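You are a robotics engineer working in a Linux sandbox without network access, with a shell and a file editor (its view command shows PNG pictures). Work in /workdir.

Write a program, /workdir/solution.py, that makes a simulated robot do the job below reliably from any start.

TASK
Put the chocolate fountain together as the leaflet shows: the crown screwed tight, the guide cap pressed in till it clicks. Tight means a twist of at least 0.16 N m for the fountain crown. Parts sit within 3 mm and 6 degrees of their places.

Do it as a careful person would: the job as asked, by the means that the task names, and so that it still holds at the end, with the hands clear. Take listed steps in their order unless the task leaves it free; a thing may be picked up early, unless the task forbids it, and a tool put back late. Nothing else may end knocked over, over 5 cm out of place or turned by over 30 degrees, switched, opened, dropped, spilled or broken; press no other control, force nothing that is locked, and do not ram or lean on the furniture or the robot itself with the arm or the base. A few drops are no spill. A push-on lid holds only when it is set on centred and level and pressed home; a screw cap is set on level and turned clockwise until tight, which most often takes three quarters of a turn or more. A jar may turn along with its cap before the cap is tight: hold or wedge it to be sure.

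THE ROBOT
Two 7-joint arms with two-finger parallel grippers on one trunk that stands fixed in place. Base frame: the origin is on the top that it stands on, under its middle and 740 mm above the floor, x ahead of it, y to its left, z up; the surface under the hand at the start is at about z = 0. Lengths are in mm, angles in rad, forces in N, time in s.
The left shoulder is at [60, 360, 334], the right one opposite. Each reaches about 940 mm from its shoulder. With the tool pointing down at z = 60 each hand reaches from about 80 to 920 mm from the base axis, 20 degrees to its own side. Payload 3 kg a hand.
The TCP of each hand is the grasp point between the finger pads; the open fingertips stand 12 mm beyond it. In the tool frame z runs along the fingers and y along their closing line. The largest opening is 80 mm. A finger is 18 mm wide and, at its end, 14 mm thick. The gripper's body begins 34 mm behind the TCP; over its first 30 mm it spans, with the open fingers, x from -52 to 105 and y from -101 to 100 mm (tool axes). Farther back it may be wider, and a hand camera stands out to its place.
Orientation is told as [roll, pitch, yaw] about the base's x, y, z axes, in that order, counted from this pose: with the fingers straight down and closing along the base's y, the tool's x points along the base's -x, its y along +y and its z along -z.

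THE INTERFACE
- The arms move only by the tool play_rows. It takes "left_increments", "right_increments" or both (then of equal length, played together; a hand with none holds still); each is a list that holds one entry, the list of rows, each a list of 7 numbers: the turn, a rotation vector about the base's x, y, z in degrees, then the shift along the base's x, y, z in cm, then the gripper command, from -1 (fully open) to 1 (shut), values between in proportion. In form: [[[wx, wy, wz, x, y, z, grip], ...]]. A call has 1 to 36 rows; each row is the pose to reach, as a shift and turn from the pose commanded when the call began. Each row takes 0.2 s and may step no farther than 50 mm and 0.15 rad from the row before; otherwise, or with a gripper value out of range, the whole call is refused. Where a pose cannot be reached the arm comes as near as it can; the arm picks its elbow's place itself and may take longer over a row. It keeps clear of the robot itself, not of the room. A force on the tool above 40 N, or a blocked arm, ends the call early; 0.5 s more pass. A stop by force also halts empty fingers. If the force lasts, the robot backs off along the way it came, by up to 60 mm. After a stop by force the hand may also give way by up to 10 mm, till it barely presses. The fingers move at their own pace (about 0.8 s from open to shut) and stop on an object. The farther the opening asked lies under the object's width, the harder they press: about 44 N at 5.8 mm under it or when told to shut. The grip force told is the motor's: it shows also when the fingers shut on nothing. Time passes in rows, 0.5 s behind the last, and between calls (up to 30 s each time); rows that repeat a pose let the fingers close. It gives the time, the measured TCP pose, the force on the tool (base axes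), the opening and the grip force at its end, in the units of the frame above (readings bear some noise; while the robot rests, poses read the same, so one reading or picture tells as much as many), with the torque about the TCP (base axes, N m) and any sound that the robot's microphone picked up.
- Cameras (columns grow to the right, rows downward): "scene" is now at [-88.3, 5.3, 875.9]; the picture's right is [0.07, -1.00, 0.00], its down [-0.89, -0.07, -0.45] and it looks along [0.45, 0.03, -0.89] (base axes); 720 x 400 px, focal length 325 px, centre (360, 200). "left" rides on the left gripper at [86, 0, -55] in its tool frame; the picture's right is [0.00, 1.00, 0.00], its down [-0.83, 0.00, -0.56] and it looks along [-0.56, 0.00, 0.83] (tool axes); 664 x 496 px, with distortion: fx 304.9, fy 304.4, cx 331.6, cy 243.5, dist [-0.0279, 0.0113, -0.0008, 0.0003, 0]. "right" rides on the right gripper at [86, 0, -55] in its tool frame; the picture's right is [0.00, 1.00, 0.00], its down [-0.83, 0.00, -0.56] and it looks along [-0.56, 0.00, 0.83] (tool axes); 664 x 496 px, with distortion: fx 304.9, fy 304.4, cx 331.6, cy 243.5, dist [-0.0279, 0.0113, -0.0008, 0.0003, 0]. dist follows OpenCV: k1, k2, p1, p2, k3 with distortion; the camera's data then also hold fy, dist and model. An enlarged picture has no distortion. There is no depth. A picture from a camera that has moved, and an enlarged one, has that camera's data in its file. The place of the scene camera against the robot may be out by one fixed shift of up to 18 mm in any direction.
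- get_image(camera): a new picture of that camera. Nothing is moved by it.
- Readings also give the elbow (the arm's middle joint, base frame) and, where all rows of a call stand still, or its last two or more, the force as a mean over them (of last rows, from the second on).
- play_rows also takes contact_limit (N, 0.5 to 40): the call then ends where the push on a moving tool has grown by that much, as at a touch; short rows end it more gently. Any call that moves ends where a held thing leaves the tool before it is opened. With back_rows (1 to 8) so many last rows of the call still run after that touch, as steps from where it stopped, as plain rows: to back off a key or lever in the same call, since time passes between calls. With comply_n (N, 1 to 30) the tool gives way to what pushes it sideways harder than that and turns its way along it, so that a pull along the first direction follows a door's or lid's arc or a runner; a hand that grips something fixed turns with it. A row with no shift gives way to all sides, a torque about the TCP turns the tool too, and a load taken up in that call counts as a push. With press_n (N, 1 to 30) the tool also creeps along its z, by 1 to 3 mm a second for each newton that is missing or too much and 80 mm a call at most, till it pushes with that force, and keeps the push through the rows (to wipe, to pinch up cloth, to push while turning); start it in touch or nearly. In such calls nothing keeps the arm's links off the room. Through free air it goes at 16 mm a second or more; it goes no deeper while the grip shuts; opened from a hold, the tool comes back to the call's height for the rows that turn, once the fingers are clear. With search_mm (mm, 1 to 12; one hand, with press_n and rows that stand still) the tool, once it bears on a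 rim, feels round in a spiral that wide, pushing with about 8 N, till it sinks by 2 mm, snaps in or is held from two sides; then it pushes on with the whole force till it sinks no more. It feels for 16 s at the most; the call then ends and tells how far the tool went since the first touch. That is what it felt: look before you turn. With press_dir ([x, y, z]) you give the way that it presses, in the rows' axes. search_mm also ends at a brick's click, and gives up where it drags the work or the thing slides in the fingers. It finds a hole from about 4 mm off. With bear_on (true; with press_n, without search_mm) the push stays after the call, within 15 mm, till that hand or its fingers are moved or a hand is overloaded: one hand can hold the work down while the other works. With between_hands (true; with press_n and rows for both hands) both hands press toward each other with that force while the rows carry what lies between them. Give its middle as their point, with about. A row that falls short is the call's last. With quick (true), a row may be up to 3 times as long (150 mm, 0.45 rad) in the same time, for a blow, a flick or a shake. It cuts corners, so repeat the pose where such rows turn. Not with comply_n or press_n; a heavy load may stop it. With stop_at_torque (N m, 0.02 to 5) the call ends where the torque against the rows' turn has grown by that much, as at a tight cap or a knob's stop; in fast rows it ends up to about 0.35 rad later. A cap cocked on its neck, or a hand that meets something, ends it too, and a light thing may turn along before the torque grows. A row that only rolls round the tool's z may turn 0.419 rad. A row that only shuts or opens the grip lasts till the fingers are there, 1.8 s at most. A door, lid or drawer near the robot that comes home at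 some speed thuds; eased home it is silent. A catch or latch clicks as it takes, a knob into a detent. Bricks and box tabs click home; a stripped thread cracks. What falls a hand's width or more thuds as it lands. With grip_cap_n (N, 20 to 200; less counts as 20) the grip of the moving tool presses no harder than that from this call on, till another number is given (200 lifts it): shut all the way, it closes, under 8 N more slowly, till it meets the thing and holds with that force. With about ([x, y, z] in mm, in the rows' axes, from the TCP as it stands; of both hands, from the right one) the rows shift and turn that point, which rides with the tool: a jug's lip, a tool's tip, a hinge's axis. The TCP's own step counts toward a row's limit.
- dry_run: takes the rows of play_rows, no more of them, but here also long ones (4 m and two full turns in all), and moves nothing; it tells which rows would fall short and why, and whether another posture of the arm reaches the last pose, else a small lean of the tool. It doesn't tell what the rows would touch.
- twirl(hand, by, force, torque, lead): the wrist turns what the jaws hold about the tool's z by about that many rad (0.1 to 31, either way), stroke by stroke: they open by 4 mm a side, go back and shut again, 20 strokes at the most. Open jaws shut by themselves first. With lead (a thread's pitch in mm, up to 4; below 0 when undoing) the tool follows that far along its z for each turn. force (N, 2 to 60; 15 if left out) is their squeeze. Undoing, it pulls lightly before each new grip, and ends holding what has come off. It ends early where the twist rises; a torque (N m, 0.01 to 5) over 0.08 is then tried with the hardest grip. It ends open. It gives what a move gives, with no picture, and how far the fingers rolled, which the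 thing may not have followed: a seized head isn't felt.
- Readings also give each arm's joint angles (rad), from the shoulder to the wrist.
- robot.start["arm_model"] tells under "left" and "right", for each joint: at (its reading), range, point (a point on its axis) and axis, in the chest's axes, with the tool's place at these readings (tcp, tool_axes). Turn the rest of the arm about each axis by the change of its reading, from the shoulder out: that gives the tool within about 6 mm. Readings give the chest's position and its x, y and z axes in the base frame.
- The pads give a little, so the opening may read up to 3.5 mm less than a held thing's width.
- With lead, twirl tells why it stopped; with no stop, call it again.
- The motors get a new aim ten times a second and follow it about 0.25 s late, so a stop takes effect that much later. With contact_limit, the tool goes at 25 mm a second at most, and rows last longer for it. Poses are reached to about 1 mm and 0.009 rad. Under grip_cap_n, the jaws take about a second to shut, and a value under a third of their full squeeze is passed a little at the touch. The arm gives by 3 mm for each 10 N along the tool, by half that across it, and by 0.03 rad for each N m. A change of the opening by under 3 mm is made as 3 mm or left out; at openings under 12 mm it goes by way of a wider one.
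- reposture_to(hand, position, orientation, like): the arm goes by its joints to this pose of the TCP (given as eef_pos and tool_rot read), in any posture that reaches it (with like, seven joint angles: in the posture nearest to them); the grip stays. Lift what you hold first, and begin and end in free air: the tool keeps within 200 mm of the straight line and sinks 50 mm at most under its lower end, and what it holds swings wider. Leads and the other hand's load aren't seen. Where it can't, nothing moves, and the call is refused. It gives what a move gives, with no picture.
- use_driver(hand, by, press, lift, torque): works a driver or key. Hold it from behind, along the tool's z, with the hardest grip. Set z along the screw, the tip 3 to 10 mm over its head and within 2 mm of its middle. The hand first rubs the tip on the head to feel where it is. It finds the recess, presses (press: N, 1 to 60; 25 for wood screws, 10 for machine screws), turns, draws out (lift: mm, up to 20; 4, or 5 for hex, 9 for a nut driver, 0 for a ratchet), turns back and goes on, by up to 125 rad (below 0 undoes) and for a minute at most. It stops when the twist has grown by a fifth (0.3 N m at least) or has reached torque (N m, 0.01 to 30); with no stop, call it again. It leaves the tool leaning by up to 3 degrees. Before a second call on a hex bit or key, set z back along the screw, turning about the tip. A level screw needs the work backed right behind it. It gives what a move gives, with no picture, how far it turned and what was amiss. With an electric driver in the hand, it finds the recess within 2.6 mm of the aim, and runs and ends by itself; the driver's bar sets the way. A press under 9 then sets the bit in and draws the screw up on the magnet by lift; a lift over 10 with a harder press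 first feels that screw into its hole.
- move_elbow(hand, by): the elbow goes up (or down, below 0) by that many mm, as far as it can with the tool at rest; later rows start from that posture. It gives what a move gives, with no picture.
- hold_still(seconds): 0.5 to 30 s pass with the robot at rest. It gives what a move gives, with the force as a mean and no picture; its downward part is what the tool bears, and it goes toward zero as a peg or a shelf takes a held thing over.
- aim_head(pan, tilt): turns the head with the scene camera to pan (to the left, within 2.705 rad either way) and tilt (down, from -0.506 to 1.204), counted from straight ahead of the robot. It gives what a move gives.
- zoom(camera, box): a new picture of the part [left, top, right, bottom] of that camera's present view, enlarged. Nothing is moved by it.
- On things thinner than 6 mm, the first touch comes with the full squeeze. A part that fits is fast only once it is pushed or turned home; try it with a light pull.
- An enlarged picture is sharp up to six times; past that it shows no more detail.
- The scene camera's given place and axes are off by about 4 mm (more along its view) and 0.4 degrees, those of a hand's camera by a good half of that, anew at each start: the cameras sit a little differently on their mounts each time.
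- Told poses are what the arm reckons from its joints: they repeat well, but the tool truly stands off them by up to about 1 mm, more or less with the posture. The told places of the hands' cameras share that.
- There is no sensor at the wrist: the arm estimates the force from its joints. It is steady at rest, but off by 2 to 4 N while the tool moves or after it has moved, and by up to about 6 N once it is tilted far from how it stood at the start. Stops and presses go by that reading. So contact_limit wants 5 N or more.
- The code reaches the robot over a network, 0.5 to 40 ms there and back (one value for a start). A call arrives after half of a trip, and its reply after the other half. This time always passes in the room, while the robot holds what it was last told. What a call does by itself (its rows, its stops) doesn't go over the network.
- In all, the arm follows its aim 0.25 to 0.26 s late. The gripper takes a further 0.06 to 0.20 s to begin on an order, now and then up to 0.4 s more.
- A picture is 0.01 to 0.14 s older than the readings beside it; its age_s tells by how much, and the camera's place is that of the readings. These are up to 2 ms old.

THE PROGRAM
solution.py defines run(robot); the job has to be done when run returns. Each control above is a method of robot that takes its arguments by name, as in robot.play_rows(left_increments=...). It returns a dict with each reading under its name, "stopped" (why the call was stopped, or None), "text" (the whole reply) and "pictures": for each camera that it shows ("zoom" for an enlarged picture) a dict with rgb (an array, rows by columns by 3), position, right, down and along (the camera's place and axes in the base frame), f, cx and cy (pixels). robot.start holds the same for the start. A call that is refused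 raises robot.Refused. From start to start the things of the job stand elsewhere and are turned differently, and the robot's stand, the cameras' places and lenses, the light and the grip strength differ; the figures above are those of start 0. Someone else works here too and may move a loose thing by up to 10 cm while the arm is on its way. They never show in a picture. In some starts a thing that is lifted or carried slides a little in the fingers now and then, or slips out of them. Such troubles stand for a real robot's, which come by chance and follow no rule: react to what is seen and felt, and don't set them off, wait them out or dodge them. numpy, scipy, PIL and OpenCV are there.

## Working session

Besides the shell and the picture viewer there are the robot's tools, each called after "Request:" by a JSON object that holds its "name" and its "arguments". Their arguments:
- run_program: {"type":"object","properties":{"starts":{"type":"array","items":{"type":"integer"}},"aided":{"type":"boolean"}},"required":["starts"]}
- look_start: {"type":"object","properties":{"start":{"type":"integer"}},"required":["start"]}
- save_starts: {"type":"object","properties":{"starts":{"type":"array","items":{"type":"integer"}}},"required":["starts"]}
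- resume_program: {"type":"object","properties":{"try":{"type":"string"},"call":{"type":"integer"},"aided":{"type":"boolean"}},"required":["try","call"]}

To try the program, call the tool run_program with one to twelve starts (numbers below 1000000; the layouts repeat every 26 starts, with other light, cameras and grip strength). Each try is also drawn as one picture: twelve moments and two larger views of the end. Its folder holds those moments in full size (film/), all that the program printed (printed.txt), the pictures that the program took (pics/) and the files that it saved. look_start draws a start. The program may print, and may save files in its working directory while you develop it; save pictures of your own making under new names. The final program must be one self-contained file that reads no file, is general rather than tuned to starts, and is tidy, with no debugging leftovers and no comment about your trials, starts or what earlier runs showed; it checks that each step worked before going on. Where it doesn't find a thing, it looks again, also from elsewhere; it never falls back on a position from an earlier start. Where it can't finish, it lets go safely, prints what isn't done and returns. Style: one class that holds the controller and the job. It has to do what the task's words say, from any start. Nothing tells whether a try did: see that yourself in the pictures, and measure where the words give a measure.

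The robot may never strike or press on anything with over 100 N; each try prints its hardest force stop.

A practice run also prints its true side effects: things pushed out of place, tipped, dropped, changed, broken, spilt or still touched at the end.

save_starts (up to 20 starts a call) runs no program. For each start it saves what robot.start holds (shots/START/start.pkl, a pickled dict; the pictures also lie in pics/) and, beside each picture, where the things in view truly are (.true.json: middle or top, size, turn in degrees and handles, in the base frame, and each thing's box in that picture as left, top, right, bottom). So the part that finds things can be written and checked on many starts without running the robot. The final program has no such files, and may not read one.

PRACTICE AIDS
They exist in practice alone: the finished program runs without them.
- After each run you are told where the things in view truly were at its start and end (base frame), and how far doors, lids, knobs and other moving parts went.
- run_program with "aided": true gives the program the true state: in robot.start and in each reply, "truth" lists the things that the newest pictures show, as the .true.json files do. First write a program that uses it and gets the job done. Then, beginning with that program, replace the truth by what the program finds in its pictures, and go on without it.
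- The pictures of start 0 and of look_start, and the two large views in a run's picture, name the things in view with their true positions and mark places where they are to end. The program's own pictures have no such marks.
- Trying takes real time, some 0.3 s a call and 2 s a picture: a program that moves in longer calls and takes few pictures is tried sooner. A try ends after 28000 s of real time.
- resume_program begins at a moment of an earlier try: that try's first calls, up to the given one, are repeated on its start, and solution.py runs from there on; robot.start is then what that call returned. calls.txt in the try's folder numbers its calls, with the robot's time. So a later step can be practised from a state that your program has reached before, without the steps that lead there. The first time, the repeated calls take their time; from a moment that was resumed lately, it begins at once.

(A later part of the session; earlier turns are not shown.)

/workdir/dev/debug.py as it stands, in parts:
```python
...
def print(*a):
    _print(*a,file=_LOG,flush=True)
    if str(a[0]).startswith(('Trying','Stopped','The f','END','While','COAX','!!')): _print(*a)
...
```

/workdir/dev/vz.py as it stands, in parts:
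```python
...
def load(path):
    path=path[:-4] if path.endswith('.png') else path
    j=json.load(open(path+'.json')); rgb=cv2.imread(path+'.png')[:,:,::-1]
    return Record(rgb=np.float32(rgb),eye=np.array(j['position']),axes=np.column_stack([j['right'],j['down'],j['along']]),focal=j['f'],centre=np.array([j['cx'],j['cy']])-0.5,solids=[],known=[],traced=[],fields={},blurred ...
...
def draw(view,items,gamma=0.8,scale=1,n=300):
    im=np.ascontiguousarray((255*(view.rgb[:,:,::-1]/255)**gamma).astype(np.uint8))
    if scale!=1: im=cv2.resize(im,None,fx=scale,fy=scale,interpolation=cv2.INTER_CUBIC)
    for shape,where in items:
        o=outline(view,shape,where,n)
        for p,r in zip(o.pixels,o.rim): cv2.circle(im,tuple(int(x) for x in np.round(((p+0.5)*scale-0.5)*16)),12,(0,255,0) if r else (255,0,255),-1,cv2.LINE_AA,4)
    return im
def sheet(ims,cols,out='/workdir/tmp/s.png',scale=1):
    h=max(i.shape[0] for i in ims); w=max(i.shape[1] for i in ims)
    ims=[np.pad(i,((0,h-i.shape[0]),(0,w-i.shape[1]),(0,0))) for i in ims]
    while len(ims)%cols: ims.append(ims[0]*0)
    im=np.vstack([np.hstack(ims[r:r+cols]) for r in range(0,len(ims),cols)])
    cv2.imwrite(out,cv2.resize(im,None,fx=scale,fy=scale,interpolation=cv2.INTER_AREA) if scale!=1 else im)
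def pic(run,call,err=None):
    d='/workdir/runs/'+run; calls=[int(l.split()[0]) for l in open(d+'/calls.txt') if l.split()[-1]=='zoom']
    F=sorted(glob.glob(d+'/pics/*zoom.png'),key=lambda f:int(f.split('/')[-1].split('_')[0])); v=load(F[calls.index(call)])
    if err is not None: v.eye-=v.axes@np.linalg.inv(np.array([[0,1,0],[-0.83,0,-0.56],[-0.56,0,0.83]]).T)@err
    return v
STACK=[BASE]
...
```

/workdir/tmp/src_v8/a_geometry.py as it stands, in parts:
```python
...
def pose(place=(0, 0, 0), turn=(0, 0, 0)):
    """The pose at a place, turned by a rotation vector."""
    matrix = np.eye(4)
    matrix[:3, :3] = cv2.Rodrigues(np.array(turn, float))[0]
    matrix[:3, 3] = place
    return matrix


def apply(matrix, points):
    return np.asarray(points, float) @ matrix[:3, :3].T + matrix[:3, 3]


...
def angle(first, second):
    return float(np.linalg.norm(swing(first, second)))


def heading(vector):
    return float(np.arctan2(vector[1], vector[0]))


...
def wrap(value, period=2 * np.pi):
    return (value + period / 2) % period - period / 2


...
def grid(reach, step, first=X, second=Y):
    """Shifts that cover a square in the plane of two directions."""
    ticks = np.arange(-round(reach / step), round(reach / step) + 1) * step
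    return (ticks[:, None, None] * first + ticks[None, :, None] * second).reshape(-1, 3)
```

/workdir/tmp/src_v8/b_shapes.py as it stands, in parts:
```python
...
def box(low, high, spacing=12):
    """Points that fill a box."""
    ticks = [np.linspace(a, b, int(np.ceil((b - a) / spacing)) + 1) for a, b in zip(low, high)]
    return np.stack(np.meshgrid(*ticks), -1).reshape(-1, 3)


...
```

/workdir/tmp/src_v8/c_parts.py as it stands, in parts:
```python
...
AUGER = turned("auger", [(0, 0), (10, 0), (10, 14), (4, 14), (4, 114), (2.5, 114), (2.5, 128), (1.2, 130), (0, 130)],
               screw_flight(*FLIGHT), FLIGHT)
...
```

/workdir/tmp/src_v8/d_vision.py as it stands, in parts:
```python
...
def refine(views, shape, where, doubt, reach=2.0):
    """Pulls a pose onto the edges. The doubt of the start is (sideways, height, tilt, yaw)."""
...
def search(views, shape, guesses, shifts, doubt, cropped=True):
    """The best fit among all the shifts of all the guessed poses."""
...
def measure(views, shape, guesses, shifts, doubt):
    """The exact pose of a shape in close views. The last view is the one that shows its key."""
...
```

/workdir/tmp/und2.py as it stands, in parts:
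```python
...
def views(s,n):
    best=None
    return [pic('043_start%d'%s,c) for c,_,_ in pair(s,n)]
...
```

```bash
cd /workdir; for s in 305 301 327 353; do echo == $s; grep -v "^stock\|^   reaches" runs/046_start$s/log.txt | cut -c1-330; done
```

```text
== 305
inspect #10 t47 base [629.2 121.1 12.2] tilt 0.0 yaw -7.4 m[0.94]  ERR [0.2 -0.9 0.2] tilt 0.0 TOP [] yaw 0.6
inspect #12 t52 base [629.8 123.3 12.1] tilt 0.0 yaw -7.8 m[0.92]  ERR [0.8 1.3 0.1] tilt 0.0 TOP [] yaw 0.2
inspect #14 t58 base [631.4 122.8 11.9] tilt 0.0 yaw -8.2 m[0.92]  ERR [2.4 0.8 -0.1] tilt 0.0 TOP [] yaw -0.2
lens error left [1.38 -0.25 -0.03]
inspect #18 t67 base [630.2 122.0 12.4] tilt 0.0 yaw -7.7 m[0.91]  ERR [1.2 -0.0 0.4] tilt 0.0 TOP [] yaw 0.3
inspect #22 t75 coupling [599.0 -137.0 11.8] tilt 0.0 yaw 11.2 m[0.88]  ERR [1.0 -0.0 -6.2] tilt 0.0 yaw 0.2
grasp left cost 0.0 tool tilt 0.00 roll 0.2 lean 0.00 room 33 strain 0.0 elbow [324.9, 209.0, 451.9] q [0.4 1.0 0.5 1.3 -0.5 1.0 -0.4]
   matches [0.94]
top #28 t86 base [630.8 122.2 12.4] tilt 0.0 yaw -7.6 m[0.94]  ERR [1.8 0.2 0.4] tilt 0.0 TOP [] yaw 0.4
   matches [0.90]
hold #29 t86 coupling [670.1 116.1 123.6] tilt 0.3 yaw -7.2 m[0.90]  ERR [1.2 0.1 -6.4] tilt 0.0 yaw 0.8
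    in hand [-0.1 1.5 14.0] was [-0.2 0.0 14.4] axis [-0.1 0.3] gap 21.1
   BEFORE RELEASE #34 [('n base', [629.0, 122.0, 55.0], 0, 172.0), ('upling', [630.0, 122.0, 97.0], 0, 82.0), (' auger', [438.0, -205.0, 77.0], 0, 89.0)] tool [629.8 122.3 97.8] F [1.0, -0.9, 1.2] gap 21.1
release #34 at -0.6 over seat tilt 0.01 F [1.0, -0.9, 1.2]
   AFTER RELEASE #38 [('n base', [629.0, 122.0, 55.0], 0, 172.0), ('upling', [629.0, 122.0, 97.0], 0, 82.0), (' auger', [438.0, -205.0, 77.0], 0, 89.0)] tool [628.8 122.2 139.9] F [0.6, 0.3, -0.6] gap 36.1
seat -0.5 #40 t98 coupling [630.8 122.3 83.8] tilt 0.2 yaw -7.7 m[0.89]  ERR [1.8 0.4 -6.2] tilt 0.0 yaw 0.3
inspect #45 t107 auger [439.7 -205.7 11.1] tilt 0.0 yaw -90.6 m[0.92]  ERR [1.7 -0.7 -0.9] tilt 0.0 yaw 0.4
grasp left cost 0.0 tool tilt 0.00 roll 0.8 lean 0.00 room 90 strain 0.0 elbow [261.1, 209.1, 541.9] q [0.4 0.7 0.6 1.6 -0.5 1.0 0.3]
   matches [0.88 0.92]
top #51 t120 base [629.8 122.6 12.4] tilt 0.0 yaw -7.6 m[0.88]  ERR [0.8 0.6 0.4] tilt 0.0 TOP [] yaw 0.4
   matches [0.93]
hold #53 t120 auger [597.2 105.8 124.0] tilt 0.8 yaw -97.6 m[0.93]  ERR [0.9 -0.7 -1.0] tilt 0.0 yaw 1.4
    in hand [1.3 0.6 100.9] was [1.1 0.3 101.6] axis [-0.7 0.2] gap 21.8
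   BEFORE RELEASE #58 [('n base', [629.0, 122.0, 55.0], 0, 172.0), ('upling', [629.0, 123.0, 97.0], 0, 81.0), (' auger', [629.0, 123.0, 163.0], 0, 81.0)] tool [629.3 122.5 198.2] F [0.3, 0.0, 0.9] gap 21.8
release #58 at -1.1 over seat tilt 0.00 F [0.3, 0.0, 0.9]
   AFTER RELEASE #62 [('n base', [629.0, 122.0, 55.0], 0, 172.0), ('upling', [629.0, 122.0, 97.0], 0, 81.0), (' auger', [629.0, 123.0, 163.0], 0, 81.0)] tool [628.7 122.4 257.9] F [0.9, -0.5, -0.6] gap 36.9
seat -1.5 #65 t134 auger [630.1 122.6 96.9] tilt 0.3 yaw -96.3 m[0.92]  ERR [1.4 -0.5 -1.1] tilt 0.0 yaw 2.7
Stopped: 'enough'. Not done: riser tube, large tier, spacer, middle tier, spacer, small tier, crown, guide cap
END #65 t134 real 568
== 301
inspect #10 t52 middle tier [391.6 131.1 15.0] tilt 0.0 yaw 0.0 m[0.92]  ERR [-1.4 -0.9 2.5] tilt 0.0
inspect #12 t56 middle tier [393.3 130.4 15.1] tilt 0.0 yaw 0.0 m[0.94]  ERR [0.3 -1.6 2.6] tilt 0.0
inspect #14 t60 middle tier [393.9 132.0 15.2] tilt 0.0 yaw 0.0 m[0.91]  ERR [0.9 -0.0 2.7] tilt 0.0
lens error right [1.21 -0.26 -3.09]
inspect #18 t69 base [635.5 -267.7 9.4] tilt 6.1 yaw 3.1 m[0.93]  ERR [0.0 0.2 0.1] tilt 6.0 TOP [] yaw 0.1
inspect #22 t77 coupling [620.0 -113.0 11.7] tilt 0.0 yaw 9.1 m[0.91]  ERR [1.0 0.0 -6.3] tilt 0.0 yaw 0.1
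grasp right cost 1.0 tool tilt 0.00 roll 2.2 lean 0.00 room 24 strain 0.8 elbow [311.0, -342.9, 542.0] q [-0.1 0.7 0.5 1.9 -0.5 0.7 -0.3]
   matches [0.92]
top #28 t91 base [635.6 -267.8 9.4] tilt 6.1 yaw 3.2 m[0.92]  ERR [0.1 0.0 0.1] tilt 6.0 TOP [] yaw 0.2
   matches [0.74 0.74]
hold #29 t91 coupling [629.2 -234.4 121.6] tilt 6.2 yaw 92.8 m[0.74]  ERR [-0.0 -0.5 -6.5] tilt 6.0 yaw -0.2
    in hand [0.6 -1.1 14.7] was [0.4 -0.0 14.4] axis [-0.2 -0.2] gap 20.2
   BEFORE RELEASE #34 [('n base', [640.0, -268.0, 52.0], 6, -177.0), ('upling', [644.0, -267.0, 94.0], 6, -176.0), (' auger', [430.0, -226.0, 77.0], 0, 91.0)] tool [645.0 -266.8 95.2] F [0.4, -1.3, 3.9] gap 20.2
release #34 at -0.3 over seat tilt 0.10 F [0.4, -1.3, 3.9]
   AFTER RELEASE #38 [('n base', [640.0, -268.0, 52.0], 6, -177.0), ('upling', [644.0, -267.0, 94.0], 6, -176.0), (' auger', [430.0, -226.0, 77.0], 0, 91.0)] tool [648.9 -266.8 137.0] F [0.4, 0.0, -0.7] gap 35.0
seat -0.5 #40 t110 coupling [643.5 -268.0 80.4] tilt 6.0 yaw 93.2 m[0.91]  ERR [0.2 -1.1 -6.6] tilt 6.0 yaw -0.8
inspect #45 t118 auger [430.4 -226.2 11.4] tilt 0.0 yaw -89.5 m[0.91]  ERR [0.4 -0.2 -0.6] tilt 0.0 yaw -0.5
grasp right cost 0.0 tool tilt 0.00 roll 0.8 lean 0.00 room 51 strain 0.0 elbow [62.0, -313.9, 657.0] q [-0.2 -0.2 0.6 2.7 0.2 0.6 -0.2]
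   matches [0.92 0.95]
top #51 t131 base [634.6 -267.5 9.5] tilt 6.1 yaw 3.7 m[0.92]  ERR [-0.8 0.4 0.2] tilt 6.0 TOP [] yaw 0.7
   matches [0.92]
hold #53 t131 auger [632.2 -234.8 120.6] tilt 7.1 yaw -86.0 m[0.92]  ERR [1.3 -0.6 -0.9] tilt 6.0 yaw -0.0
    in hand [0.1 -0.8 101.6] was [-0.4 0.3 101.3] axis [-0.8 -0.2] gap 21.6
   #57 {'contact_limit': 7} pos [653.1, -268.1, 195.4] F [-0.1, 1.3, 2.0] T [-0.24, 0.16, 0.04] gap 21.5 touch []
   BEFORE RELEASE #58 [('n base', [640.0, -268.0, 52.0], 6, -177.0), ('upling', [644.0, -268.0, 94.0], 5, -176.0), (' auger', [649.0, -268.0, 160.0], 5, 94.0)] tool [653.1 -268.1 195.4] F [-0.1, 1.3, 2.0] gap 21.5
release #58 at -0.7 over seat tilt 0.11 F [-0.1, 1.3, 2.0]
   AFTER RELEASE #62 [('n base', [640.0, -268.0, 52.0], 6, -177.0), ('upling', [664.0, -269.0, 92.0], 87, -97.0), (' auger', [730.0, -266.0, 99.0], 84, 94.0)] tool [659.7 -267.5 254.0] F [0.1, 0.0, 0.7] gap 36.5
seat -0.7 #68 t150 auger [644.0 -268.8 94.2] tilt 6.1 yaw -86.3 m[0.16]  ERR [-79.1 -2.7 59.9] tilt 84.0 yaw -0.3
Stopped: 'enough takes'. Not done: auger, riser tube, large tier, spacer, middle tier, spacer, small tier, crown, guide cap
END #68 t150 real 652
== 327
inspect #10 t51 middle tier [393.2 131.8 12.6] tilt 0.0 yaw -0.0 m[0.93]  ERR [0.2 -0.2 0.1] tilt 0.0
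inspect #12 t56 middle tier [392.2 132.6 12.8] tilt 0.0 yaw -0.0 m[0.94]  ERR [-0.8 0.6 0.3] tilt 0.0
inspect #14 t60 middle tier [391.3 131.7 12.7] tilt 0.0 yaw -0.0 m[0.93]  ERR [-1.7 -0.3 0.2] tilt 0.0
lens error right [-0.89 -0.11 -0.70]
inspect #18 t69 base [634.9 -266.9 9.1] tilt 6.1 yaw 3.1 m[0.93]  ERR [-0.5 1.0 -0.1] tilt 6.0 TOP [] yaw 0.1
inspect #22 t77 coupling [619.4 -112.5 11.8] tilt 0.0 yaw 9.6 m[0.93]  ERR [0.4 0.5 -6.2] tilt 0.0 yaw 0.6
grasp right cost 1.1 tool tilt 0.00 roll 2.2 lean 0.00 room 23 strain 0.8 elbow [308.8, -337.1, 544.0] q [-0.1 0.6 0.5 2.0 -0.5 0.7 -0.3]
   matches [0.91]
top #28 t91 base [634.9 -266.9 9.1] tilt 6.1 yaw 3.3 m[0.91]  ERR [-0.6 1.0 -0.1] tilt 6.0 TOP [] yaw 0.3
   matches [0.79 0.80]
hold #29 t91 coupling [629.1 -232.5 121.8] tilt 6.1 yaw 92.1 m[0.80]  ERR [-1.1 0.4 -6.2] tilt 6.0 yaw 0.1
    in hand [-0.2 0.3 15.4] was [0.3 0.0 15.0] axis [-0.2 -0.1] gap 20.2
   #31 {'contact_limit': 7} pos [643.9, -266.9, 95.8] F [-0.2, 1.1, 2.5] T [-0.37, -0.01, 0.03] gap 20.2 touch []
   BEFORE RELEASE #32 [('n base', [640.0, -268.0, 52.0], 6, -177.0), ('upling', [644.0, -267.0, 94.0], 6, -177.0), (' auger', [430.0, -226.0, 77.0], 0, 91.0)] tool [643.9 -266.9 95.8] F [-0.2, 1.1, 2.5] gap 20.2
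release #32 at -0.2 over seat tilt 0.11 F [-0.2, 1.1, 2.5]
   AFTER RELEASE #36 [('n base', [640.0, -268.0, 52.0], 6, -177.0), ('upling', [644.0, -267.0, 94.0], 6, -177.0), (' auger', [430.0, -226.0, 77.0], 0, 91.0)] tool [648.1 -267.1 135.8] F [-0.5, 1.4, -0.5] gap 35.2
seat -0.2 #38 t110 coupling [643.0 -266.9 80.5] tilt 6.0 yaw 93.0 m[0.90]  ERR [-0.3 0.1 -6.5] tilt 6.0 yaw -0.0
inspect #43 t118 auger [429.8 -225.5 11.7] tilt 0.0 yaw -89.2 m[0.91]  ERR [-0.2 0.5 -0.3] tilt 0.0 yaw -0.2
grasp right cost 0.0 tool tilt 0.00 roll 0.8 lean 0.00 room 50 strain 0.0 elbow [63.9, -319.1, 657.9] q [-0.1 -0.2 0.5 2.7 0.2 0.6 -0.1]
   matches [0.86 0.93]
top #49 t130 base [634.9 -266.3 9.1] tilt 6.1 yaw 3.5 m[0.86]  ERR [-0.6 1.7 -0.1] tilt 6.0 TOP [] yaw 0.5
   matches [0.91]
hold #51 t130 auger [631.5 -232.7 121.4] tilt 6.8 yaw -87.1 m[0.91]  ERR [0.3 0.5 -1.0] tilt 6.0 yaw -0.1
    in hand [0.8 0.5 101.8] was [0.2 0.4 101.7] axis [-0.9 -0.3] gap 21.5
   #55 {'contact_limit': 7} pos [653.3, -266.6, 195.5] F [0.2, 0.7, 2.9] T [-0.34, -0.08, -0.13] gap 21.5 touch []
   BEFORE RELEASE #56 [('n base', [640.0, -268.0, 52.0], 6, -177.0), ('upling', [644.0, -267.0, 94.0], 5, -177.0), (' auger', [650.0, -267.0, 160.0], 5, 95.0)] tool [653.3 -266.6 195.5] F [0.2, 0.7, 2.9] gap 21.5
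release #56 at -0.5 over seat tilt 0.11 F [0.2, 0.7, 2.9]
   AFTER RELEASE #60 [('n base', [640.0, -268.0, 52.0], 6, -177.0), ('upling', [644.0, -267.0, 94.0], 6, -176.0), (' auger', [651.0, -267.0, 160.0], 6, 94.0)] tool [659.8 -267.0 254.0] F [-1.2, 2.0, 0.0] gap 36.5
seat -0.7 #63 t144 auger [644.3 -266.2 93.9] tilt 6.6 yaw -86.5 m[0.90]  ERR [0.8 0.9 -1.6] tilt 6.0 yaw -0.5
Stopped: 'enough'. Not done: riser tube, large tier, spacer, middle tier, spacer, small tier, crown, guide cap
END #63 t144 real 626
== 353
inspect #10 t52 middle tier [392.1 131.0 11.5] tilt 0.0 yaw -0.0 m[0.93]  ERR [-0.9 -1.0 -1.0] tilt 0.0
inspect #12 t57 middle tier [393.0 132.4 11.4] tilt 0.0 yaw -0.0 m[0.96]  ERR [0.0 0.4 -1.1] tilt 0.0
inspect #14 t61 middle tier [391.6 133.3 11.7] tilt 0.0 yaw -0.0 m[0.95]  ERR [-1.4 1.3 -0.8] tilt 0.0
lens error right [-0.03 -1.17 0.46]
inspect #18 t70 base [635.6 -267.1 9.4] tilt 5.9 yaw 2.8 m[0.90]  ERR [0.0 0.2 0.2] tilt 6.0 TOP [] yaw -0.2
inspect #22 t77 coupling [618.6 -111.8 11.9] tilt 0.0 yaw 9.0 m[0.92]  ERR [-0.4 0.2 -6.1] tilt 0.0 yaw -0.0
grasp right cost 1.0 tool tilt 0.00 roll 2.2 lean 0.00 room 24 strain 0.8 elbow [308.0, -334.2, 545.1] q [-0.0 0.6 0.5 2.0 -0.4 0.7 -0.3]
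   matches [0.89]
top #28 t92 base [634.8 -266.5 9.5] tilt 5.9 yaw 3.0 m[0.89]  ERR [-0.8 0.7 0.3] tilt 6.0 TOP [] yaw 0.0
   matches [0.75 0.75]
hold #29 t92 coupling [627.9 -231.0 121.4] tilt 6.0 yaw 91.5 m[0.75]  ERR [-1.4 1.1 -6.6] tilt 6.0 yaw -0.5
    in hand [-0.5 1.3 14.9] was [0.0 0.0 14.9] axis [-0.1 -0.1] gap 20.4
   BEFORE RELEASE #34 [('n base', [640.0, -267.0, 52.0], 6, -177.0), ('upling', [644.0, -267.0, 94.0], 6, -177.0), (' auger', [430.0, -226.0, 77.0], 0, 91.0)] tool [643.8 -267.1 95.9] F [-2.1, -2.4, 7.8] gap 20.4
release #34 at -0.0 over seat tilt 0.10 F [-2.1, -2.4, 7.8]
   AFTER RELEASE #38 [('n base', [640.0, -267.0, 52.0], 6, -177.0), ('upling', [645.0, -267.0, 94.0], 6, -176.0), (' auger', [430.0, -226.0, 77.0], 0, 91.0)] tool [647.5 -267.0 136.8] F [-0.2, -1.9, 2.2] gap 35.5
seat -0.2 #40 t110 coupling [643.0 -266.3 80.9] tilt 5.8 yaw 93.1 m[0.87]  ERR [-1.3 0.7 -6.2] tilt 6.0 yaw -0.9
inspect #45 t118 auger [429.7 -225.1 11.5] tilt 0.0 yaw -89.2 m[0.90]  ERR [-0.3 0.9 -0.5] tilt 0.0 yaw -0.2
grasp right cost 0.0 tool tilt 0.00 roll 0.8 lean 0.00 room 50 strain 0.0 elbow [63.9, -320.0, 658.0] q [-0.1 -0.2 0.5 2.7 0.2 0.6 -0.2]
   matches [0.89 0.90]
top #51 t130 base [635.5 -267.1 9.4] tilt 5.9 yaw 4.0 m[0.89]  ERR [-0.1 0.2 0.2] tilt 6.0 TOP [] yaw 1.0
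   matches [0.91]
hold #53 t130 auger [631.1 -231.9 120.9] tilt 6.8 yaw -87.4 m[0.91]  ERR [-0.4 1.6 -0.5] tilt 6.0 yaw -0.4
    in hand [0.6 0.5 101.6] was [-0.0 0.2 101.1] axis [-0.8 0.3] gap 21.5
   #57 {'contact_limit': 7} pos [654.2, -268.1, 195.3] F [-1.5, -2.4, 2.8] T [0.18, -0.22, 0.0] gap 21.5 touch []
   BEFORE RELEASE #58 [('n base', [640.0, -267.0, 52.0], 6, -177.0), ('upling', [644.0, -268.0, 94.0], 6, -175.0), (' auger', [651.0, -268.0, 160.0], 6, 95.0)] tool [654.2 -268.1 195.3] F [-1.5, -2.4, 2.8] gap 21.5
release #58 at -0.8 over seat tilt 0.11 F [-1.5, -2.4, 2.8]
   AFTER RELEASE #62 [('n base', [640.0, -267.0, 52.0], 6, -177.0), ('upling', [645.0, -268.0, 94.0], 6, -175.0), (' auger', [652.0, -268.0, 160.0], 6, 95.0)] tool [659.4 -267.1 254.0] F [0.5, 0.1, 2.0] gap 36.6
seat -0.2 #65 t144 auger [644.8 -267.4 94.7] tilt 6.2 yaw -86.2 m[0.91]  ERR [-0.2 1.1 -0.7] tilt 6.0 yaw -1.2
Stopped: 'enough'. Not done: riser tube, large tier, spacer, middle tier, spacer, small tier, crown, guide cap
END #65 t144 real 631
```

```bash
cd /workdir; export OMP_NUM_THREADS=1; cat > tmp/a305.py <<'EOF'
exec(open('/workdir/dev/vz.py').read())
run='045_start305'; err=np.array([1.38,-0.25,-0.03])
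M=pose((86,0,-55)); M[:3,:3]=np.array([[0,1,0],[-0.83,0,-0.56],[-0.56,0,0.83]]).T
j=json.load(open('/workdir/runs/%s/pics/000_left.json'%run)); print(j)
import pickle
def toolof(v,mount):
    C=pose(v.eye); C[:3,:3]=v.axes; return C@np.linalg.inv(mount)
ims=[]
for a in (49,67,83,101,119,135,152,169,187,205,223,241,259):
    V=[pic(run,c) for c in (a+1,a+2)]; T=toolof(V[0],M)
    V=[pic(run,c,err) for c in (a+1,a+2)]
    # crude tool: upright, so start from the upright auger under the grasp point
    place=apply(T,(0,0,0))
    G=[pose(place-Z*h,Z*y) for h in (98,101,104,107) for y in np.radians(np.arange(0,360,15))]
    fit=measure(V,AUGER,G,box((-4,-4,-2),(4,4,2),1),(1,1,0.03,0.1))
    top=pic(run,a,err); f2=measure([top],STACK[1],[pose((630,122,12.3),Z*np.radians(-7.7))],grid(6,1),(2,0.3,1e-4,0.1))
    h=np.linalg.inv(T)@fit.pose
    print(a,'m %.2f'%fit.match,'foot',fit.pose[:3,3].round(1),'tool',place.round(1),'tilt %.1f'%np.degrees(angle(fit.pose[:3,2],Z)),'yaw %.1f'%np.degrees(heading(fit.pose[:3,0])),'in hand',h[:3,3].round(1),'yaw %.1f'%np.degrees(heading(h[:3,0])),'| top m %.2f'%f2.match,f2.pose[:3,3].round(1),'yaw %.1f'%np.degrees(heading(f2.pose[:3,0])),flush=True)
    if a in (49,67,259): ims+=[draw(v,[(AUGER,fit.pose)]) for v in V]
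sheet(ims,2)
EOF
python3 tmp/a305.py
```

```text
{'position': [403.9, 329.4, 353.0], 'right': [-0.0049, 1.0, -0.0012], 'down': [0.8264, 0.0047, 0.563], 'along': [0.563, 0.0018, -0.8264], 'f': 304.9, 'cx': 331.6, 'cy': 243.5, 'fy': 304.4, 'dist': [-0.0279, 0.0113, -0.0008, 0.0003, 0], 'model': 'radial', 'age_s': 0.027}
49 m 0.92 foot [620.   84.8 121.7] tool [622.3  85.3 224.4] tilt 1.0 yaw -48.6 in hand [  2.1  -0.8 102.9] yaw -146.2 | top m 0.79 [629.5 122.7  12. ] yaw -7.6
67 m 0.85 foot [645.6 157.6 123.2] tool [646.2 156.6 223.8] tilt 0.2 yaw -16.5 in hand [  2.   -0.4 100.7] yaw 171.4 | top m 0.84 [630.6 121.9  12.3] yaw -2.4
83 m 0.92 foot [643.5 158.7 121.5] tool [644.5 157.6 224. ] tilt 0.3 yaw -55.1 in hand [ 2.000e+00 -1.000e-01  1.026e+02] yaw -144.4 | top m 0.81 [630.5 122.2  12.2] yaw -3.6
101 m 0.85 foot [644.  157.8 122.1] tool [645.3 157.4 222.4] tilt 0.3 yaw -16.3 in hand [  2.8   0.  100.4] yaw 175.4 | top m 0.78 [630.3 122.5  12.1] yaw -7.8
119 m 0.85 foot [639.9 159.6 122.4] tool [641.5 158.7 223.5] tilt 0.4 yaw -31.1 in hand [3.500e+00 1.000e-01 1.012e+02] yaw -164.5 | top m 0.75 [630.3 121.8  12.3] yaw -7.2
135 m 0.83 foot [638.7 158.3 123.5] tool [639.8 157.9 224. ] tilt 0.2 yaw -20.8 in hand [  3.7   0.2 100.6] yaw -172.2 | top m 0.84 [630.5 121.8  12.3] yaw -4.0
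152 m 0.91 foot [630.5 160.8 121.8] tool [632.3 159.3 223.8] tilt 0.8 yaw -41.8 in hand [  4.6   0.7 102. ] yaw -138.9 | top m 0.85 [630.5 122.   12.2] yaw -10.8
169 m 0.84 foot [633.5 161.  123.1] tool [634.8 160.1 223.6] tilt 0.2 yaw -20.5 in hand [  5.2   0.7 100.5] yaw -164.2 | top m 0.84 [630.6 122.   12.1] yaw -11.8
187 m 0.90 foot [633.7 159.9 122. ] tool [635.  159.5 223.7] tilt 0.2 yaw -50.2 in hand [  5.5   0.4 101.7] yaw -135.7 | top m 0.85 [630.4 122.   12.3] yaw -10.5
205 m 0.90 foot [629.4 161.2 121.6] tool [631.6 160.3 223.3] tilt 0.6 yaw -43.5 in hand [  6.3   0.7 101.6] yaw -135.7 | top m 0.75 [630.4 121.8  12.3] yaw -7.3
223 m 0.92 foot [629.9 160.7 121.5] tool [631.4 159.4 223.1] tilt 0.5 yaw -44.5 in hand [  7.2   0.7 101.5] yaw -135.6 | top m 0.82 [630.3 122.   12.3] yaw -8.5
241 m 0.91 foot [626.2 160.  121.8] tool [628.  159.6 223.4] tilt 0.3 yaw -38.7 in hand [  8.1   0.8 101.3] yaw -135.9 | top m 0.83 [630.5 121.7  12.4] yaw -11.2
259 m 0.91 foot [594.1 114.2 122.5] tool [594.  112.8 224. ] tilt 0.1 yaw -121.3 in hand [  8.5   0.9 101.3] yaw -135.8 | top m 0.89 [630.1 122.5  12.3] yaw -12.4
```

View /workdir/tmp/s.png

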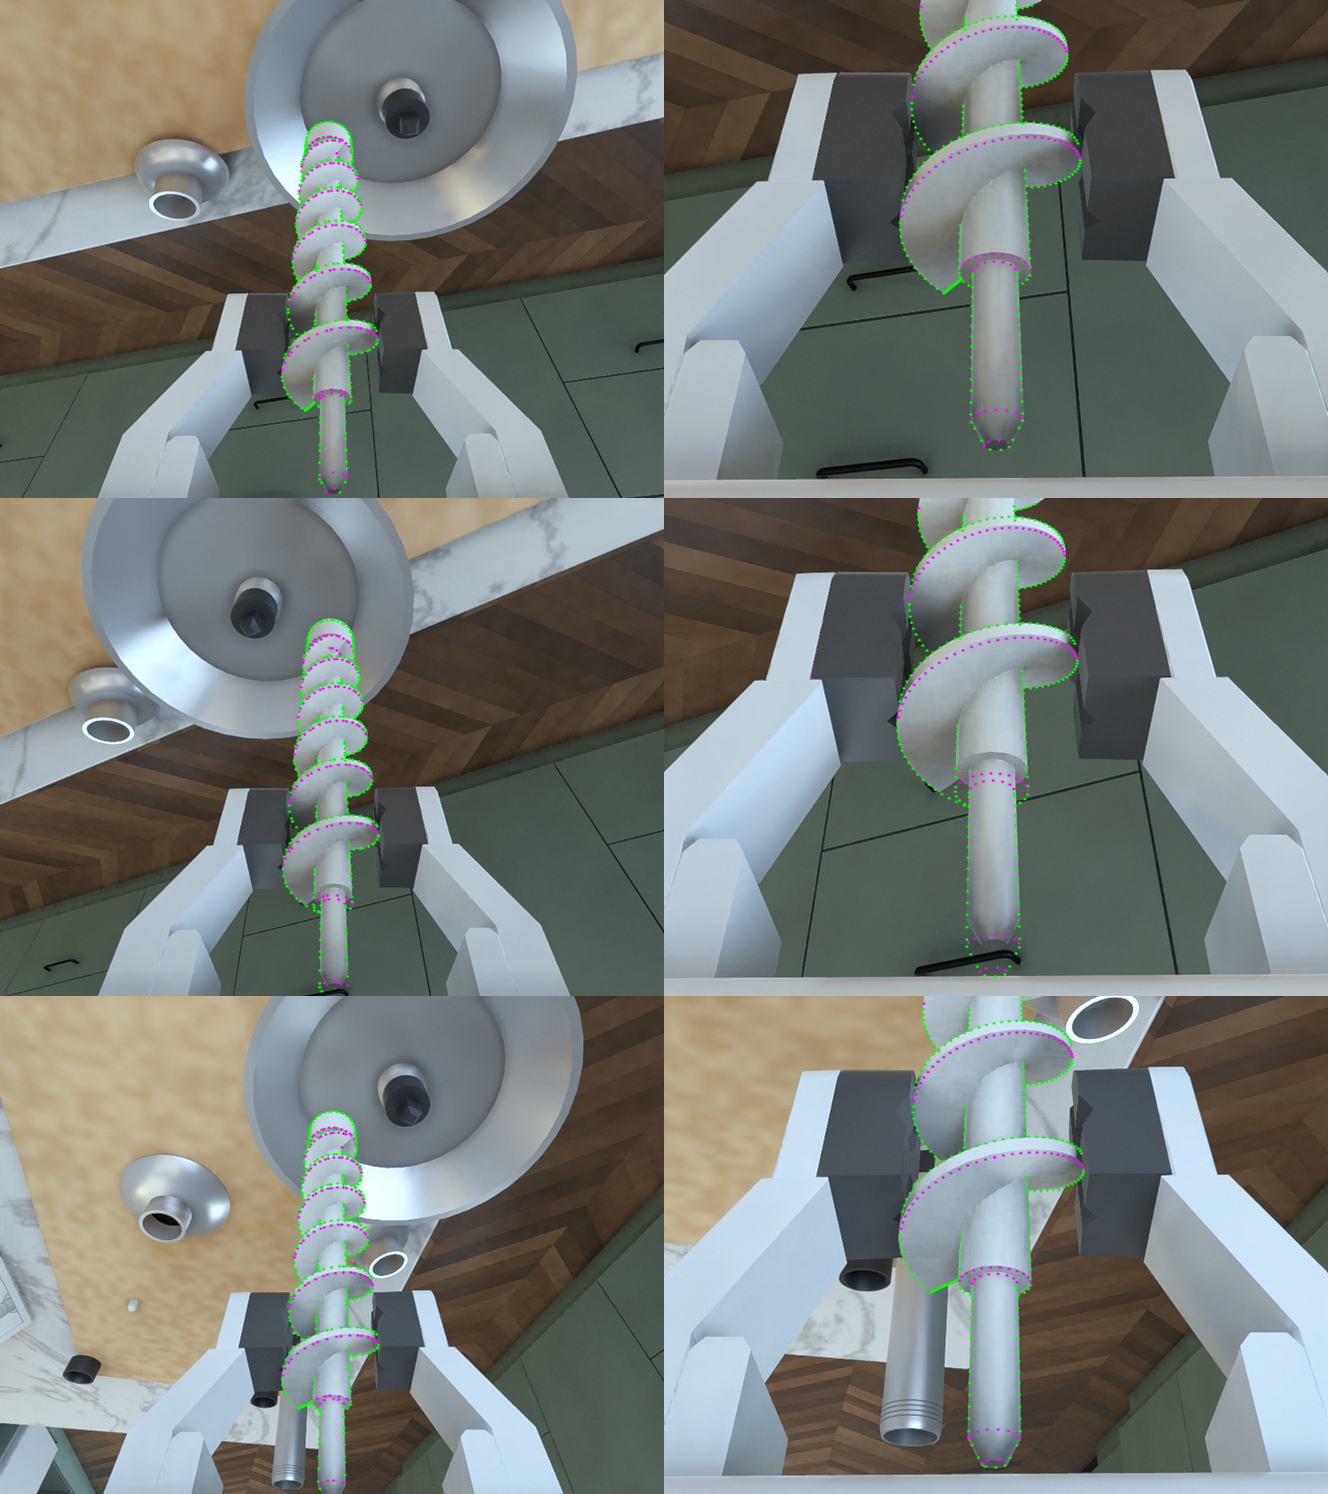

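```bash
cd /workdir; export OMP_NUM_THREADS=1; cat > tmp/scr.py <<'EOF'
exec(open('/workdir/dev/vz.py').read())
import re
old_measure=measure
def new_measure(views, shape, guesses, shifts, doubt, span=120, step=10):
    fit = search(views[:1], shape, guesses, shifts, doubt)
    lead = shape.flight[4] / (2 * np.pi)
    turns = [fit.pose @ pose(Z * lead * yaw, Z * yaw) for yaw in np.radians(np.arange(-span, span+1, step))]
    fit = search(views[-1:], shape, turns, grid(0.6, 0.3), (0.5, 0.5, 0.003, 0.1))
    return refine(views, shape, fit.pose, doubt, 0.6)
lead=17.1/2/np.pi
for run in sys.argv[1:]:
    L=open('/workdir/runs/%s/log.txt'%run).read().split('\n')
    err={l.split()[2]:np.array(l.split('[')[1][:-1].split(),float) for l in L if l.startswith('lens error')}
    for l in L:
        m=re.match(r'(inspect|hold|seat \S+) #(\d+) t\d+ auger \[(.*?)\] tilt (\S+) yaw (\S+) m\[(.*?)\]\s+ERR \[(.*?)\] tilt (\S+) yaw (\S+)',l)
        if not m or float(m[6])<0.6: continue
        pl=np.array(m[3].split(),float); n=int(m[2]); yaw=np.radians(float(m[5])); ye=float(m[9])
        tilt=np.radians(float(m[4]))*(float(m[8])>3)
        w=pose(pl,Y*tilt)@pose(turn=Z*yaw)
        try: opts=[(refine(V,AUGER,w,(1,1,0.015,0.1),1.5),V) for V in ([pic(run,c,e) for c in (n-1,n)] for e in err.values())]
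        except ValueError: continue
        f0,V=min(opts,key=lambda o:np.linalg.norm(o[0].pose[:3,3]-pl)-5*o[0].match)
        res=[]; t=time.time()
        for fn in (old_measure,new_measure):
            r=[]
            for d in np.radians([0,40,-40,85,-85]):
                f=fn(V,AUGER,[f0.pose@pose(Z*lead*d,Z*d)],box((-2,-2,-2),(2,2,2),1),(1,1,0.015,0.1))
                r.append('%4.0f/%.2f'%(wrap(np.degrees(heading(f.pose[:3,0])-yaw)+ye,360),f.match))
            res.append(' '.join(r))
        print(run[-3:],m[1][:4],'%5.1f'%ye,'|',' | '.join(res),'%.0fs'%(time.time()-t),flush=True)
EOF
(timeout 560 python3 tmp/scr.py 046_start305 046_start301 046_start327 046_start353 044_start262 > tmp/o1.txt 2>&1 &); timeout 560 python3 tmp/scr.py 044_start264 044_start270 044_start271 041_start216 041_start219 > tmp/o2.txt 2>&1; sleep 10; cat tmp/o1.txt tmp/o2.txt
```

```text
305 insp   0.4 |    0/0.92   20/0.87    0/0.92  112/0.75  -47/0.81 |    0/0.92    0/0.92   -0/0.92   -0/0.92    0/0.92 9s
305 hold   1.4 |    1/0.93   30/0.88  -43/0.83   75/0.83  -88/0.75 |    1/0.93    1/0.93   20/0.88   20/0.88    2/0.93 10s
305 seat   2.7 |    3/0.92   42/0.83  -35/0.84   74/0.81 -100/0.74 |    3/0.92    3/0.92    3/0.92    2/0.92   20/0.86 9s
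301 insp  -0.5 |   -1/0.91   18/0.77  -71/0.77   98/0.76  -92/0.78 |   -1/0.91   -1/0.92   -1/0.92   -1/0.92   -1/0.91 8s
301 hold  -0.0 |   -0/0.91   29/0.80  -44/0.81   95/0.80  -78/0.81 |   -0/0.91   -1/0.92   -0/0.91   -1/0.91   -0/0.92 8s
327 insp  -0.2 |   -0/0.91   51/0.77   -0/0.91   94/0.78  -85/0.79 |   -0/0.91   -1/0.91   -0/0.91   -1/0.91   -1/0.90 7s
327 hold  -0.1 |    0/0.90   40/0.81  -43/0.80   94/0.82  -83/0.81 |    0/0.90   -0/0.90   -0/0.90   -0/0.90   -0/0.90 9s
327 seat  -0.5 |   -0/0.90   17/0.81  -34/0.82   97/0.78  -96/0.81 |   -0/0.90   -0/0.90   -1/0.90   -0/0.90   -0/0.90 9s
353 insp  -0.2 |   -1/0.90   -2/0.88   -1/0.90   98/0.75  -90/0.78 |   -1/0.90   -1/0.90   -1/0.90   -1/0.90   -0/0.90 8s
353 hold  -0.4 |   -0/0.91   23/0.79  -48/0.79   94/0.79  -99/0.79 |   -0/0.91   -0/0.91   -0/0.91   -1/0.91   -0/0.92 10s
353 seat  -1.2 |   -1/0.90   21/0.80  -29/0.79   98/0.77 -100/0.79 |   -1/0.90   -1/0.90   -1/0.90   -1/0.90   -0/0.90 9s
262 insp  -0.3 |   -0/0.93   23/0.80  -43/0.82   87/0.79  -82/0.81 |   -0/0.93   -0/0.93   -0/0.92   -0/0.93   -0/0.93 9s
262 hold  -0.5 |   -0/0.92   46/0.81  -37/0.81  100/0.81  -97/0.82 |   -0/0.92   -0/0.92   -0/0.92   -1/0.92   -0/0.92 8s
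262 seat  -1.2 |   -1/0.92   51/0.84  -53/0.80   87/0.84  -93/0.82 |   -1/0.92   -1/0.92   -1/0.91   -1/0.92   -1/0.92 7s
264 insp  -0.1 |   -0/0.89   84/0.72   -0/0.88   98/0.74  -84/0.78 |   -0/0.89   -0/0.88   -0/0.90   -1/0.90   -0/0.89 7s
264 hold  -0.3 |   -0/0.91   35/0.78  -43/0.77   76/0.76  -88/0.78 |   -0/0.91   -0/0.90   -0/0.91   -0/0.91   -0/0.91 9s
264 seat  -0.4 |   -0/0.89   23/0.81  -46/0.78   96/0.78  -84/0.80 |   -0/0.89   -0/0.89   -0/0.88   -0/0.89   -0/0.88 9s
270 insp  -0.5 |   -1/0.91   20/0.78   -0/0.91   93/0.79  -84/0.79 |   -1/0.91   -0/0.91   -1/0.91   -1/0.91   -1/0.91 9s
270 hold   0.4 |    0/0.90   39/0.80  -48/0.79   96/0.81  -95/0.80 |    0/0.90    0/0.90    0/0.90    0/0.90    1/0.90 10s
270 seat  -0.4 |    0/0.89   32/0.81  -34/0.81   69/0.78  -80/0.80 |    0/0.89    0/0.89    0/0.89    0/0.89    0/0.89 9s
271 insp  -0.7 |   -0/0.93   10/0.88  -38/0.87   92/0.78  -72/0.83 |   -0/0.93   -0/0.93   -0/0.93   -0/0.93   -0/0.93 8s
271 hold  -0.1 |   -0/0.91   31/0.83  -27/0.85   81/0.77  -87/0.83 |   -0/0.91   -0/0.91   -3/0.90    5/0.89   -0/0.91 9s
271 seat  -0.1 |   -0/0.87   25/0.77  -37/0.83   62/0.78  -98/0.78 |   -0/0.87   -0/0.87   -0/0.87    3/0.87    3/0.86 10s
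216 insp -47.9 |  -48/0.86  -11/0.88  -84/0.83   24/0.81 -113/0.81 |  -36/0.87   -0/0.92   -0/0.92   -0/0.92  -23/0.86 10s
216 hold -50.7 |  -50/0.81  -26/0.80  -96/0.79   32/0.81 -138/0.75 |   -0/0.87   -0/0.87   -0/0.87   -0/0.87  -86/0.78 7s
216 seat -38.3 |  -30/0.79   -1/0.85  -52/0.79   38/0.76 -131/0.74 |   -1/0.85   -1/0.85  -39/0.83  -24/0.81  -16/0.78 7s
216 insp   1.0 |   -0/0.88   13/0.81   -0/0.88   54/0.72  -60/0.80 |   -0/0.88   -0/0.88   -0/0.88  -13/0.84   -9/0.81 7s
216 hold   0.1 |    0/0.87   43/0.78  -36/0.85   79/0.71  -88/0.79 |    0/0.87  -35/0.84  -36/0.85  -23/0.85  -47/0.84 6s
216 seat  -0.7 |   -1/0.88   39/0.78  -47/0.84   70/0.72  -89/0.80 |   -1/0.88   -1/0.88   -1/0.88   -1/0.88   -1/0.88 7s
219 insp  -0.2 |   -1/0.92   14/0.81   -1/0.92   90/0.72  -48/0.79 |   -1/0.92   -1/0.92    2/0.90   -1/0.92   -1/0.92 9s
219 hold   0.0 |   -0/0.91   39/0.84  -44/0.82   75/0.76  -96/0.82 |   -0/0.91    0/0.91   -0/0.91    4/0.88   -0/0.91 10s
219 seat  -0.8 |   -1/0.84   23/0.73  -35/0.79   94/0.67  -92/0.74 |   -1/0.84    3/0.84   -1/0.85    3/0.85    2/0.83 9s
```

```bash
cd /workdir; export OMP_NUM_THREADS=1; python3 - <<'EOF'
s=open('tmp/scr.py').read()
a=s.index('old_measure=measure'); b=s.index('lead=17.1')
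s=s[:a]+'''HEAD=Record(**{**vars(AUGER),"edges":AUGER.edges[AUGER.edges[:,5]==0]})
def old_measure(views, shape, guesses, shifts, doubt):
    fit = search(views[:1], shape, guesses, shifts, doubt)
    lead = shape.flight[4] / (2 * np.pi)
    turns = [fit.pose @ pose(Z * lead * yaw, Z * yaw) for yaw in np.radians(np.arange(-180, 180, 8))]
    fit = search(views[-1:], HEAD, turns, grid(0.6, 0.3), (0.5, 0.5, 0.003, 0.1))
    return refine(views, shape, fit.pose, doubt, 0.6)
def new_measure(views, shape, guesses, shifts, doubt):
    fit = search(views[:1], shape, guesses, shifts, doubt)
    fit = refine(views, shape, fit.pose, doubt, 1.0)
    lead = shape.flight[4] / (2 * np.pi)
    turns = [fit.pose @ pose(Z * lead * yaw, Z * yaw) for yaw in np.radians(np.arange(-180, 180, 8))]
    fit = search(views[-1:], HEAD, turns, grid(0.6, 0.3), (0.5, 0.5, 0.003, 0.1))
    return refine(views, shape, fit.pose, doubt, 0.6)
'''+s[b:]
open('tmp/scr2.py','w').write(s)
EOF
(timeout 560 python3 tmp/scr2.py 046_start305 046_start301 046_start327 044_start271 044_start262 > tmp/o1.txt 2>&1 &); timeout 560 python3 tmp/scr2.py 041_start216 041_start219 041_start211 041_start249 044_start264 > tmp/o2.txt 2>&1; sleep 3; cat tmp/o1.txt tmp/o2.txt
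```

```text
305 insp   0.4 |   17/0.79   17/0.80   18/0.75   17/0.76    0/0.92 |   18/0.79   18/0.79   18/0.75   17/0.77   17/0.79 9s
305 hold   1.4 |    1/0.94    1/0.93   17/0.85    1/0.93   17/0.88 |    1/0.94    1/0.94    1/0.93    1/0.93    1/0.93 9s
305 seat   2.7 |    3/0.92    3/0.92   21/0.66    3/0.93   21/0.88 |   23/0.69    3/0.92    3/0.92    3/0.93    3/0.92 9s
301 insp  -0.5 |   -1/0.91   -1/0.92   -1/0.91   -1/0.92   -1/0.91 |   -1/0.92   -1/0.92   -1/0.91   -1/0.92   -1/0.91 9s
301 hold  -0.0 |    0/0.92   -0/0.92    0/0.91   -0/0.91   -1/0.91 |    1/0.91   -0/0.92    0/0.93   -1/0.91   -0/0.91 8s
327 insp  -0.2 |   -0/0.91   -1/0.90   -0/0.90   -1/0.91   -1/0.91 |   -0/0.90   -1/0.91   -0/0.91   -1/0.91   -1/0.90 9s
327 hold  -0.1 |    0/0.91   -0/0.91    0/0.90   -0/0.91    0/0.91 |   -0/0.91   -0/0.90   -0/0.90   -0/0.90    0/0.91 9s
327 seat  -0.5 |   -0/0.90   -0/0.90   -0/0.91   -0/0.90   -0/0.90 |   -0/0.90   -0/0.90   -0/0.90   -0/0.90   -0/0.90 8s
271 insp  -0.7 |    2/0.93    2/0.93   -0/0.93   -0/0.93   -0/0.93 |    2/0.93    2/0.93   -0/0.93   -0/0.93   -0/0.93 8s
271 hold  -0.1 |    5/0.90   -0/0.91   -0/0.92   -0/0.91   -0/0.91 |    5/0.91    5/0.90   -0/0.91    5/0.90   -0/0.91 10s
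271 seat  -0.1 |    3/0.85    3/0.86    3/0.87   -0/0.87   -0/0.86 |    3/0.87   -0/0.87    3/0.87   -0/0.87   -0/0.87 9s
262 insp  -0.3 |   -0/0.92   -0/0.92   -0/0.92   -0/0.93   -1/0.93 |   -0/0.93   -0/0.93   -0/0.92   -0/0.93   -0/0.92 8s
262 hold  -0.5 |   -0/0.92   -0/0.92   -0/0.92   -0/0.93   -0/0.92 |   -0/0.92   -0/0.92   -0/0.92   -0/0.92   -0/0.92 9s
262 seat  -1.2 |   -1/0.91   -1/0.92   -1/0.92   -1/0.92   -1/0.92 |   -1/0.92   -1/0.92   -1/0.92   -1/0.92   -1/0.92 9s
216 insp -47.9 |   -0/0.92   -0/0.92   -0/0.92   -0/0.92   -0/0.93 |   -0/0.93   -0/0.92   -0/0.92   -0/0.93   -0/0.92 9s
216 hold -50.7 |   -0/0.87   -0/0.87   -0/0.87   -9/0.83   -9/0.83 |   -1/0.87   -0/0.87   -0/0.87   -9/0.83   -0/0.87 10s
216 seat -38.3 |   -1/0.85   -1/0.85   -0/0.88   -1/0.85   -1/0.84 |   -1/0.85   -1/0.84   -1/0.85   -1/0.85   -1/0.85 9s
216 insp   1.0 |   -0/0.88   -0/0.88   -0/0.88   -0/0.87   -0/0.88 |   -0/0.88   -0/0.88   -0/0.88   -0/0.88   -0/0.88 9s
216 hold   0.1 |  -12/0.85    0/0.87  -36/0.84    0/0.87    0/0.87 |    5/0.82    0/0.87    0/0.88    0/0.88    0/0.87 9s
216 seat  -0.7 |   -1/0.88   -1/0.88   -1/0.88   -1/0.88   -1/0.88 |   -1/0.88   -1/0.88   -1/0.88   -1/0.88   -1/0.88 9s
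219 insp  -0.2 |    2/0.91    2/0.90   -1/0.92    2/0.91   -1/0.92 |    2/0.91   -1/0.92   -1/0.92    2/0.90    2/0.91 9s
219 hold   0.0 |    4/0.89    4/0.88    4/0.89    4/0.89    0/0.90 |    4/0.88    4/0.88    4/0.88    4/0.88    0/0.90 10s
219 seat  -0.8 |    2/0.83    3/0.84   -1/0.85   -1/0.85   -1/0.84 |    2/0.84   -1/0.85   -1/0.85   -1/0.85   -1/0.84 10s
211 insp   2.7 |    3/0.90    0/0.90    3/0.91    3/0.91    3/0.90 |    3/0.90    3/0.90    0/0.91    3/0.90    3/0.90 8s
211 hold   6.9 |    6/0.87    0/0.88    0/0.89    0/0.88    6/0.77 |    6/0.87    0/0.89    6/0.89    0/0.88    5/0.89 9s
211 seat  -0.7 |   -1/0.91    2/0.90   -1/0.91    2/0.91    2/0.90 |   -1/0.91    2/0.90    2/0.91    2/0.90    2/0.90 9s
249 insp  -0.3 |   -1/0.93   -1/0.93   -1/0.93   -1/0.93   -1/0.94 |   -1/0.93   -1/0.93   -1/0.93   -1/0.93   -1/0.93 10s
249 hold  -0.0 |    0/0.91   -0/0.92    0/0.91   -0/0.91    0/0.90 |   -0/0.91   -0/0.91   -0/0.91   -0/0.92   -0/0.91 8s
249 seat  -0.7 |   -0/0.91   -0/0.91   -0/0.91   -0/0.91   -0/0.91 |   -0/0.91   -0/0.91   -0/0.91   -0/0.91   -0/0.91 10s
264 insp  -0.1 |   -0/0.89   -1/0.89   -0/0.88   -0/0.88   -0/0.89 |   -0/0.89   -0/0.90   -1/0.90   -0/0.89   -0/0.88 10s
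264 hold  -0.3 |   -0/0.91   -0/0.91   -0/0.92   -0/0.91   -0/0.91 |   -0/0.91   -0/0.91   -0/0.91   -0/0.91   -0/0.91 10s
264 seat  -0.4 |   -0/0.89   -0/0.88   12/0.85   -0/0.90   -0/0.89 |   -0/0.89   -0/0.88   -0/0.88   -0/0.88   -0/0.89 9s
```

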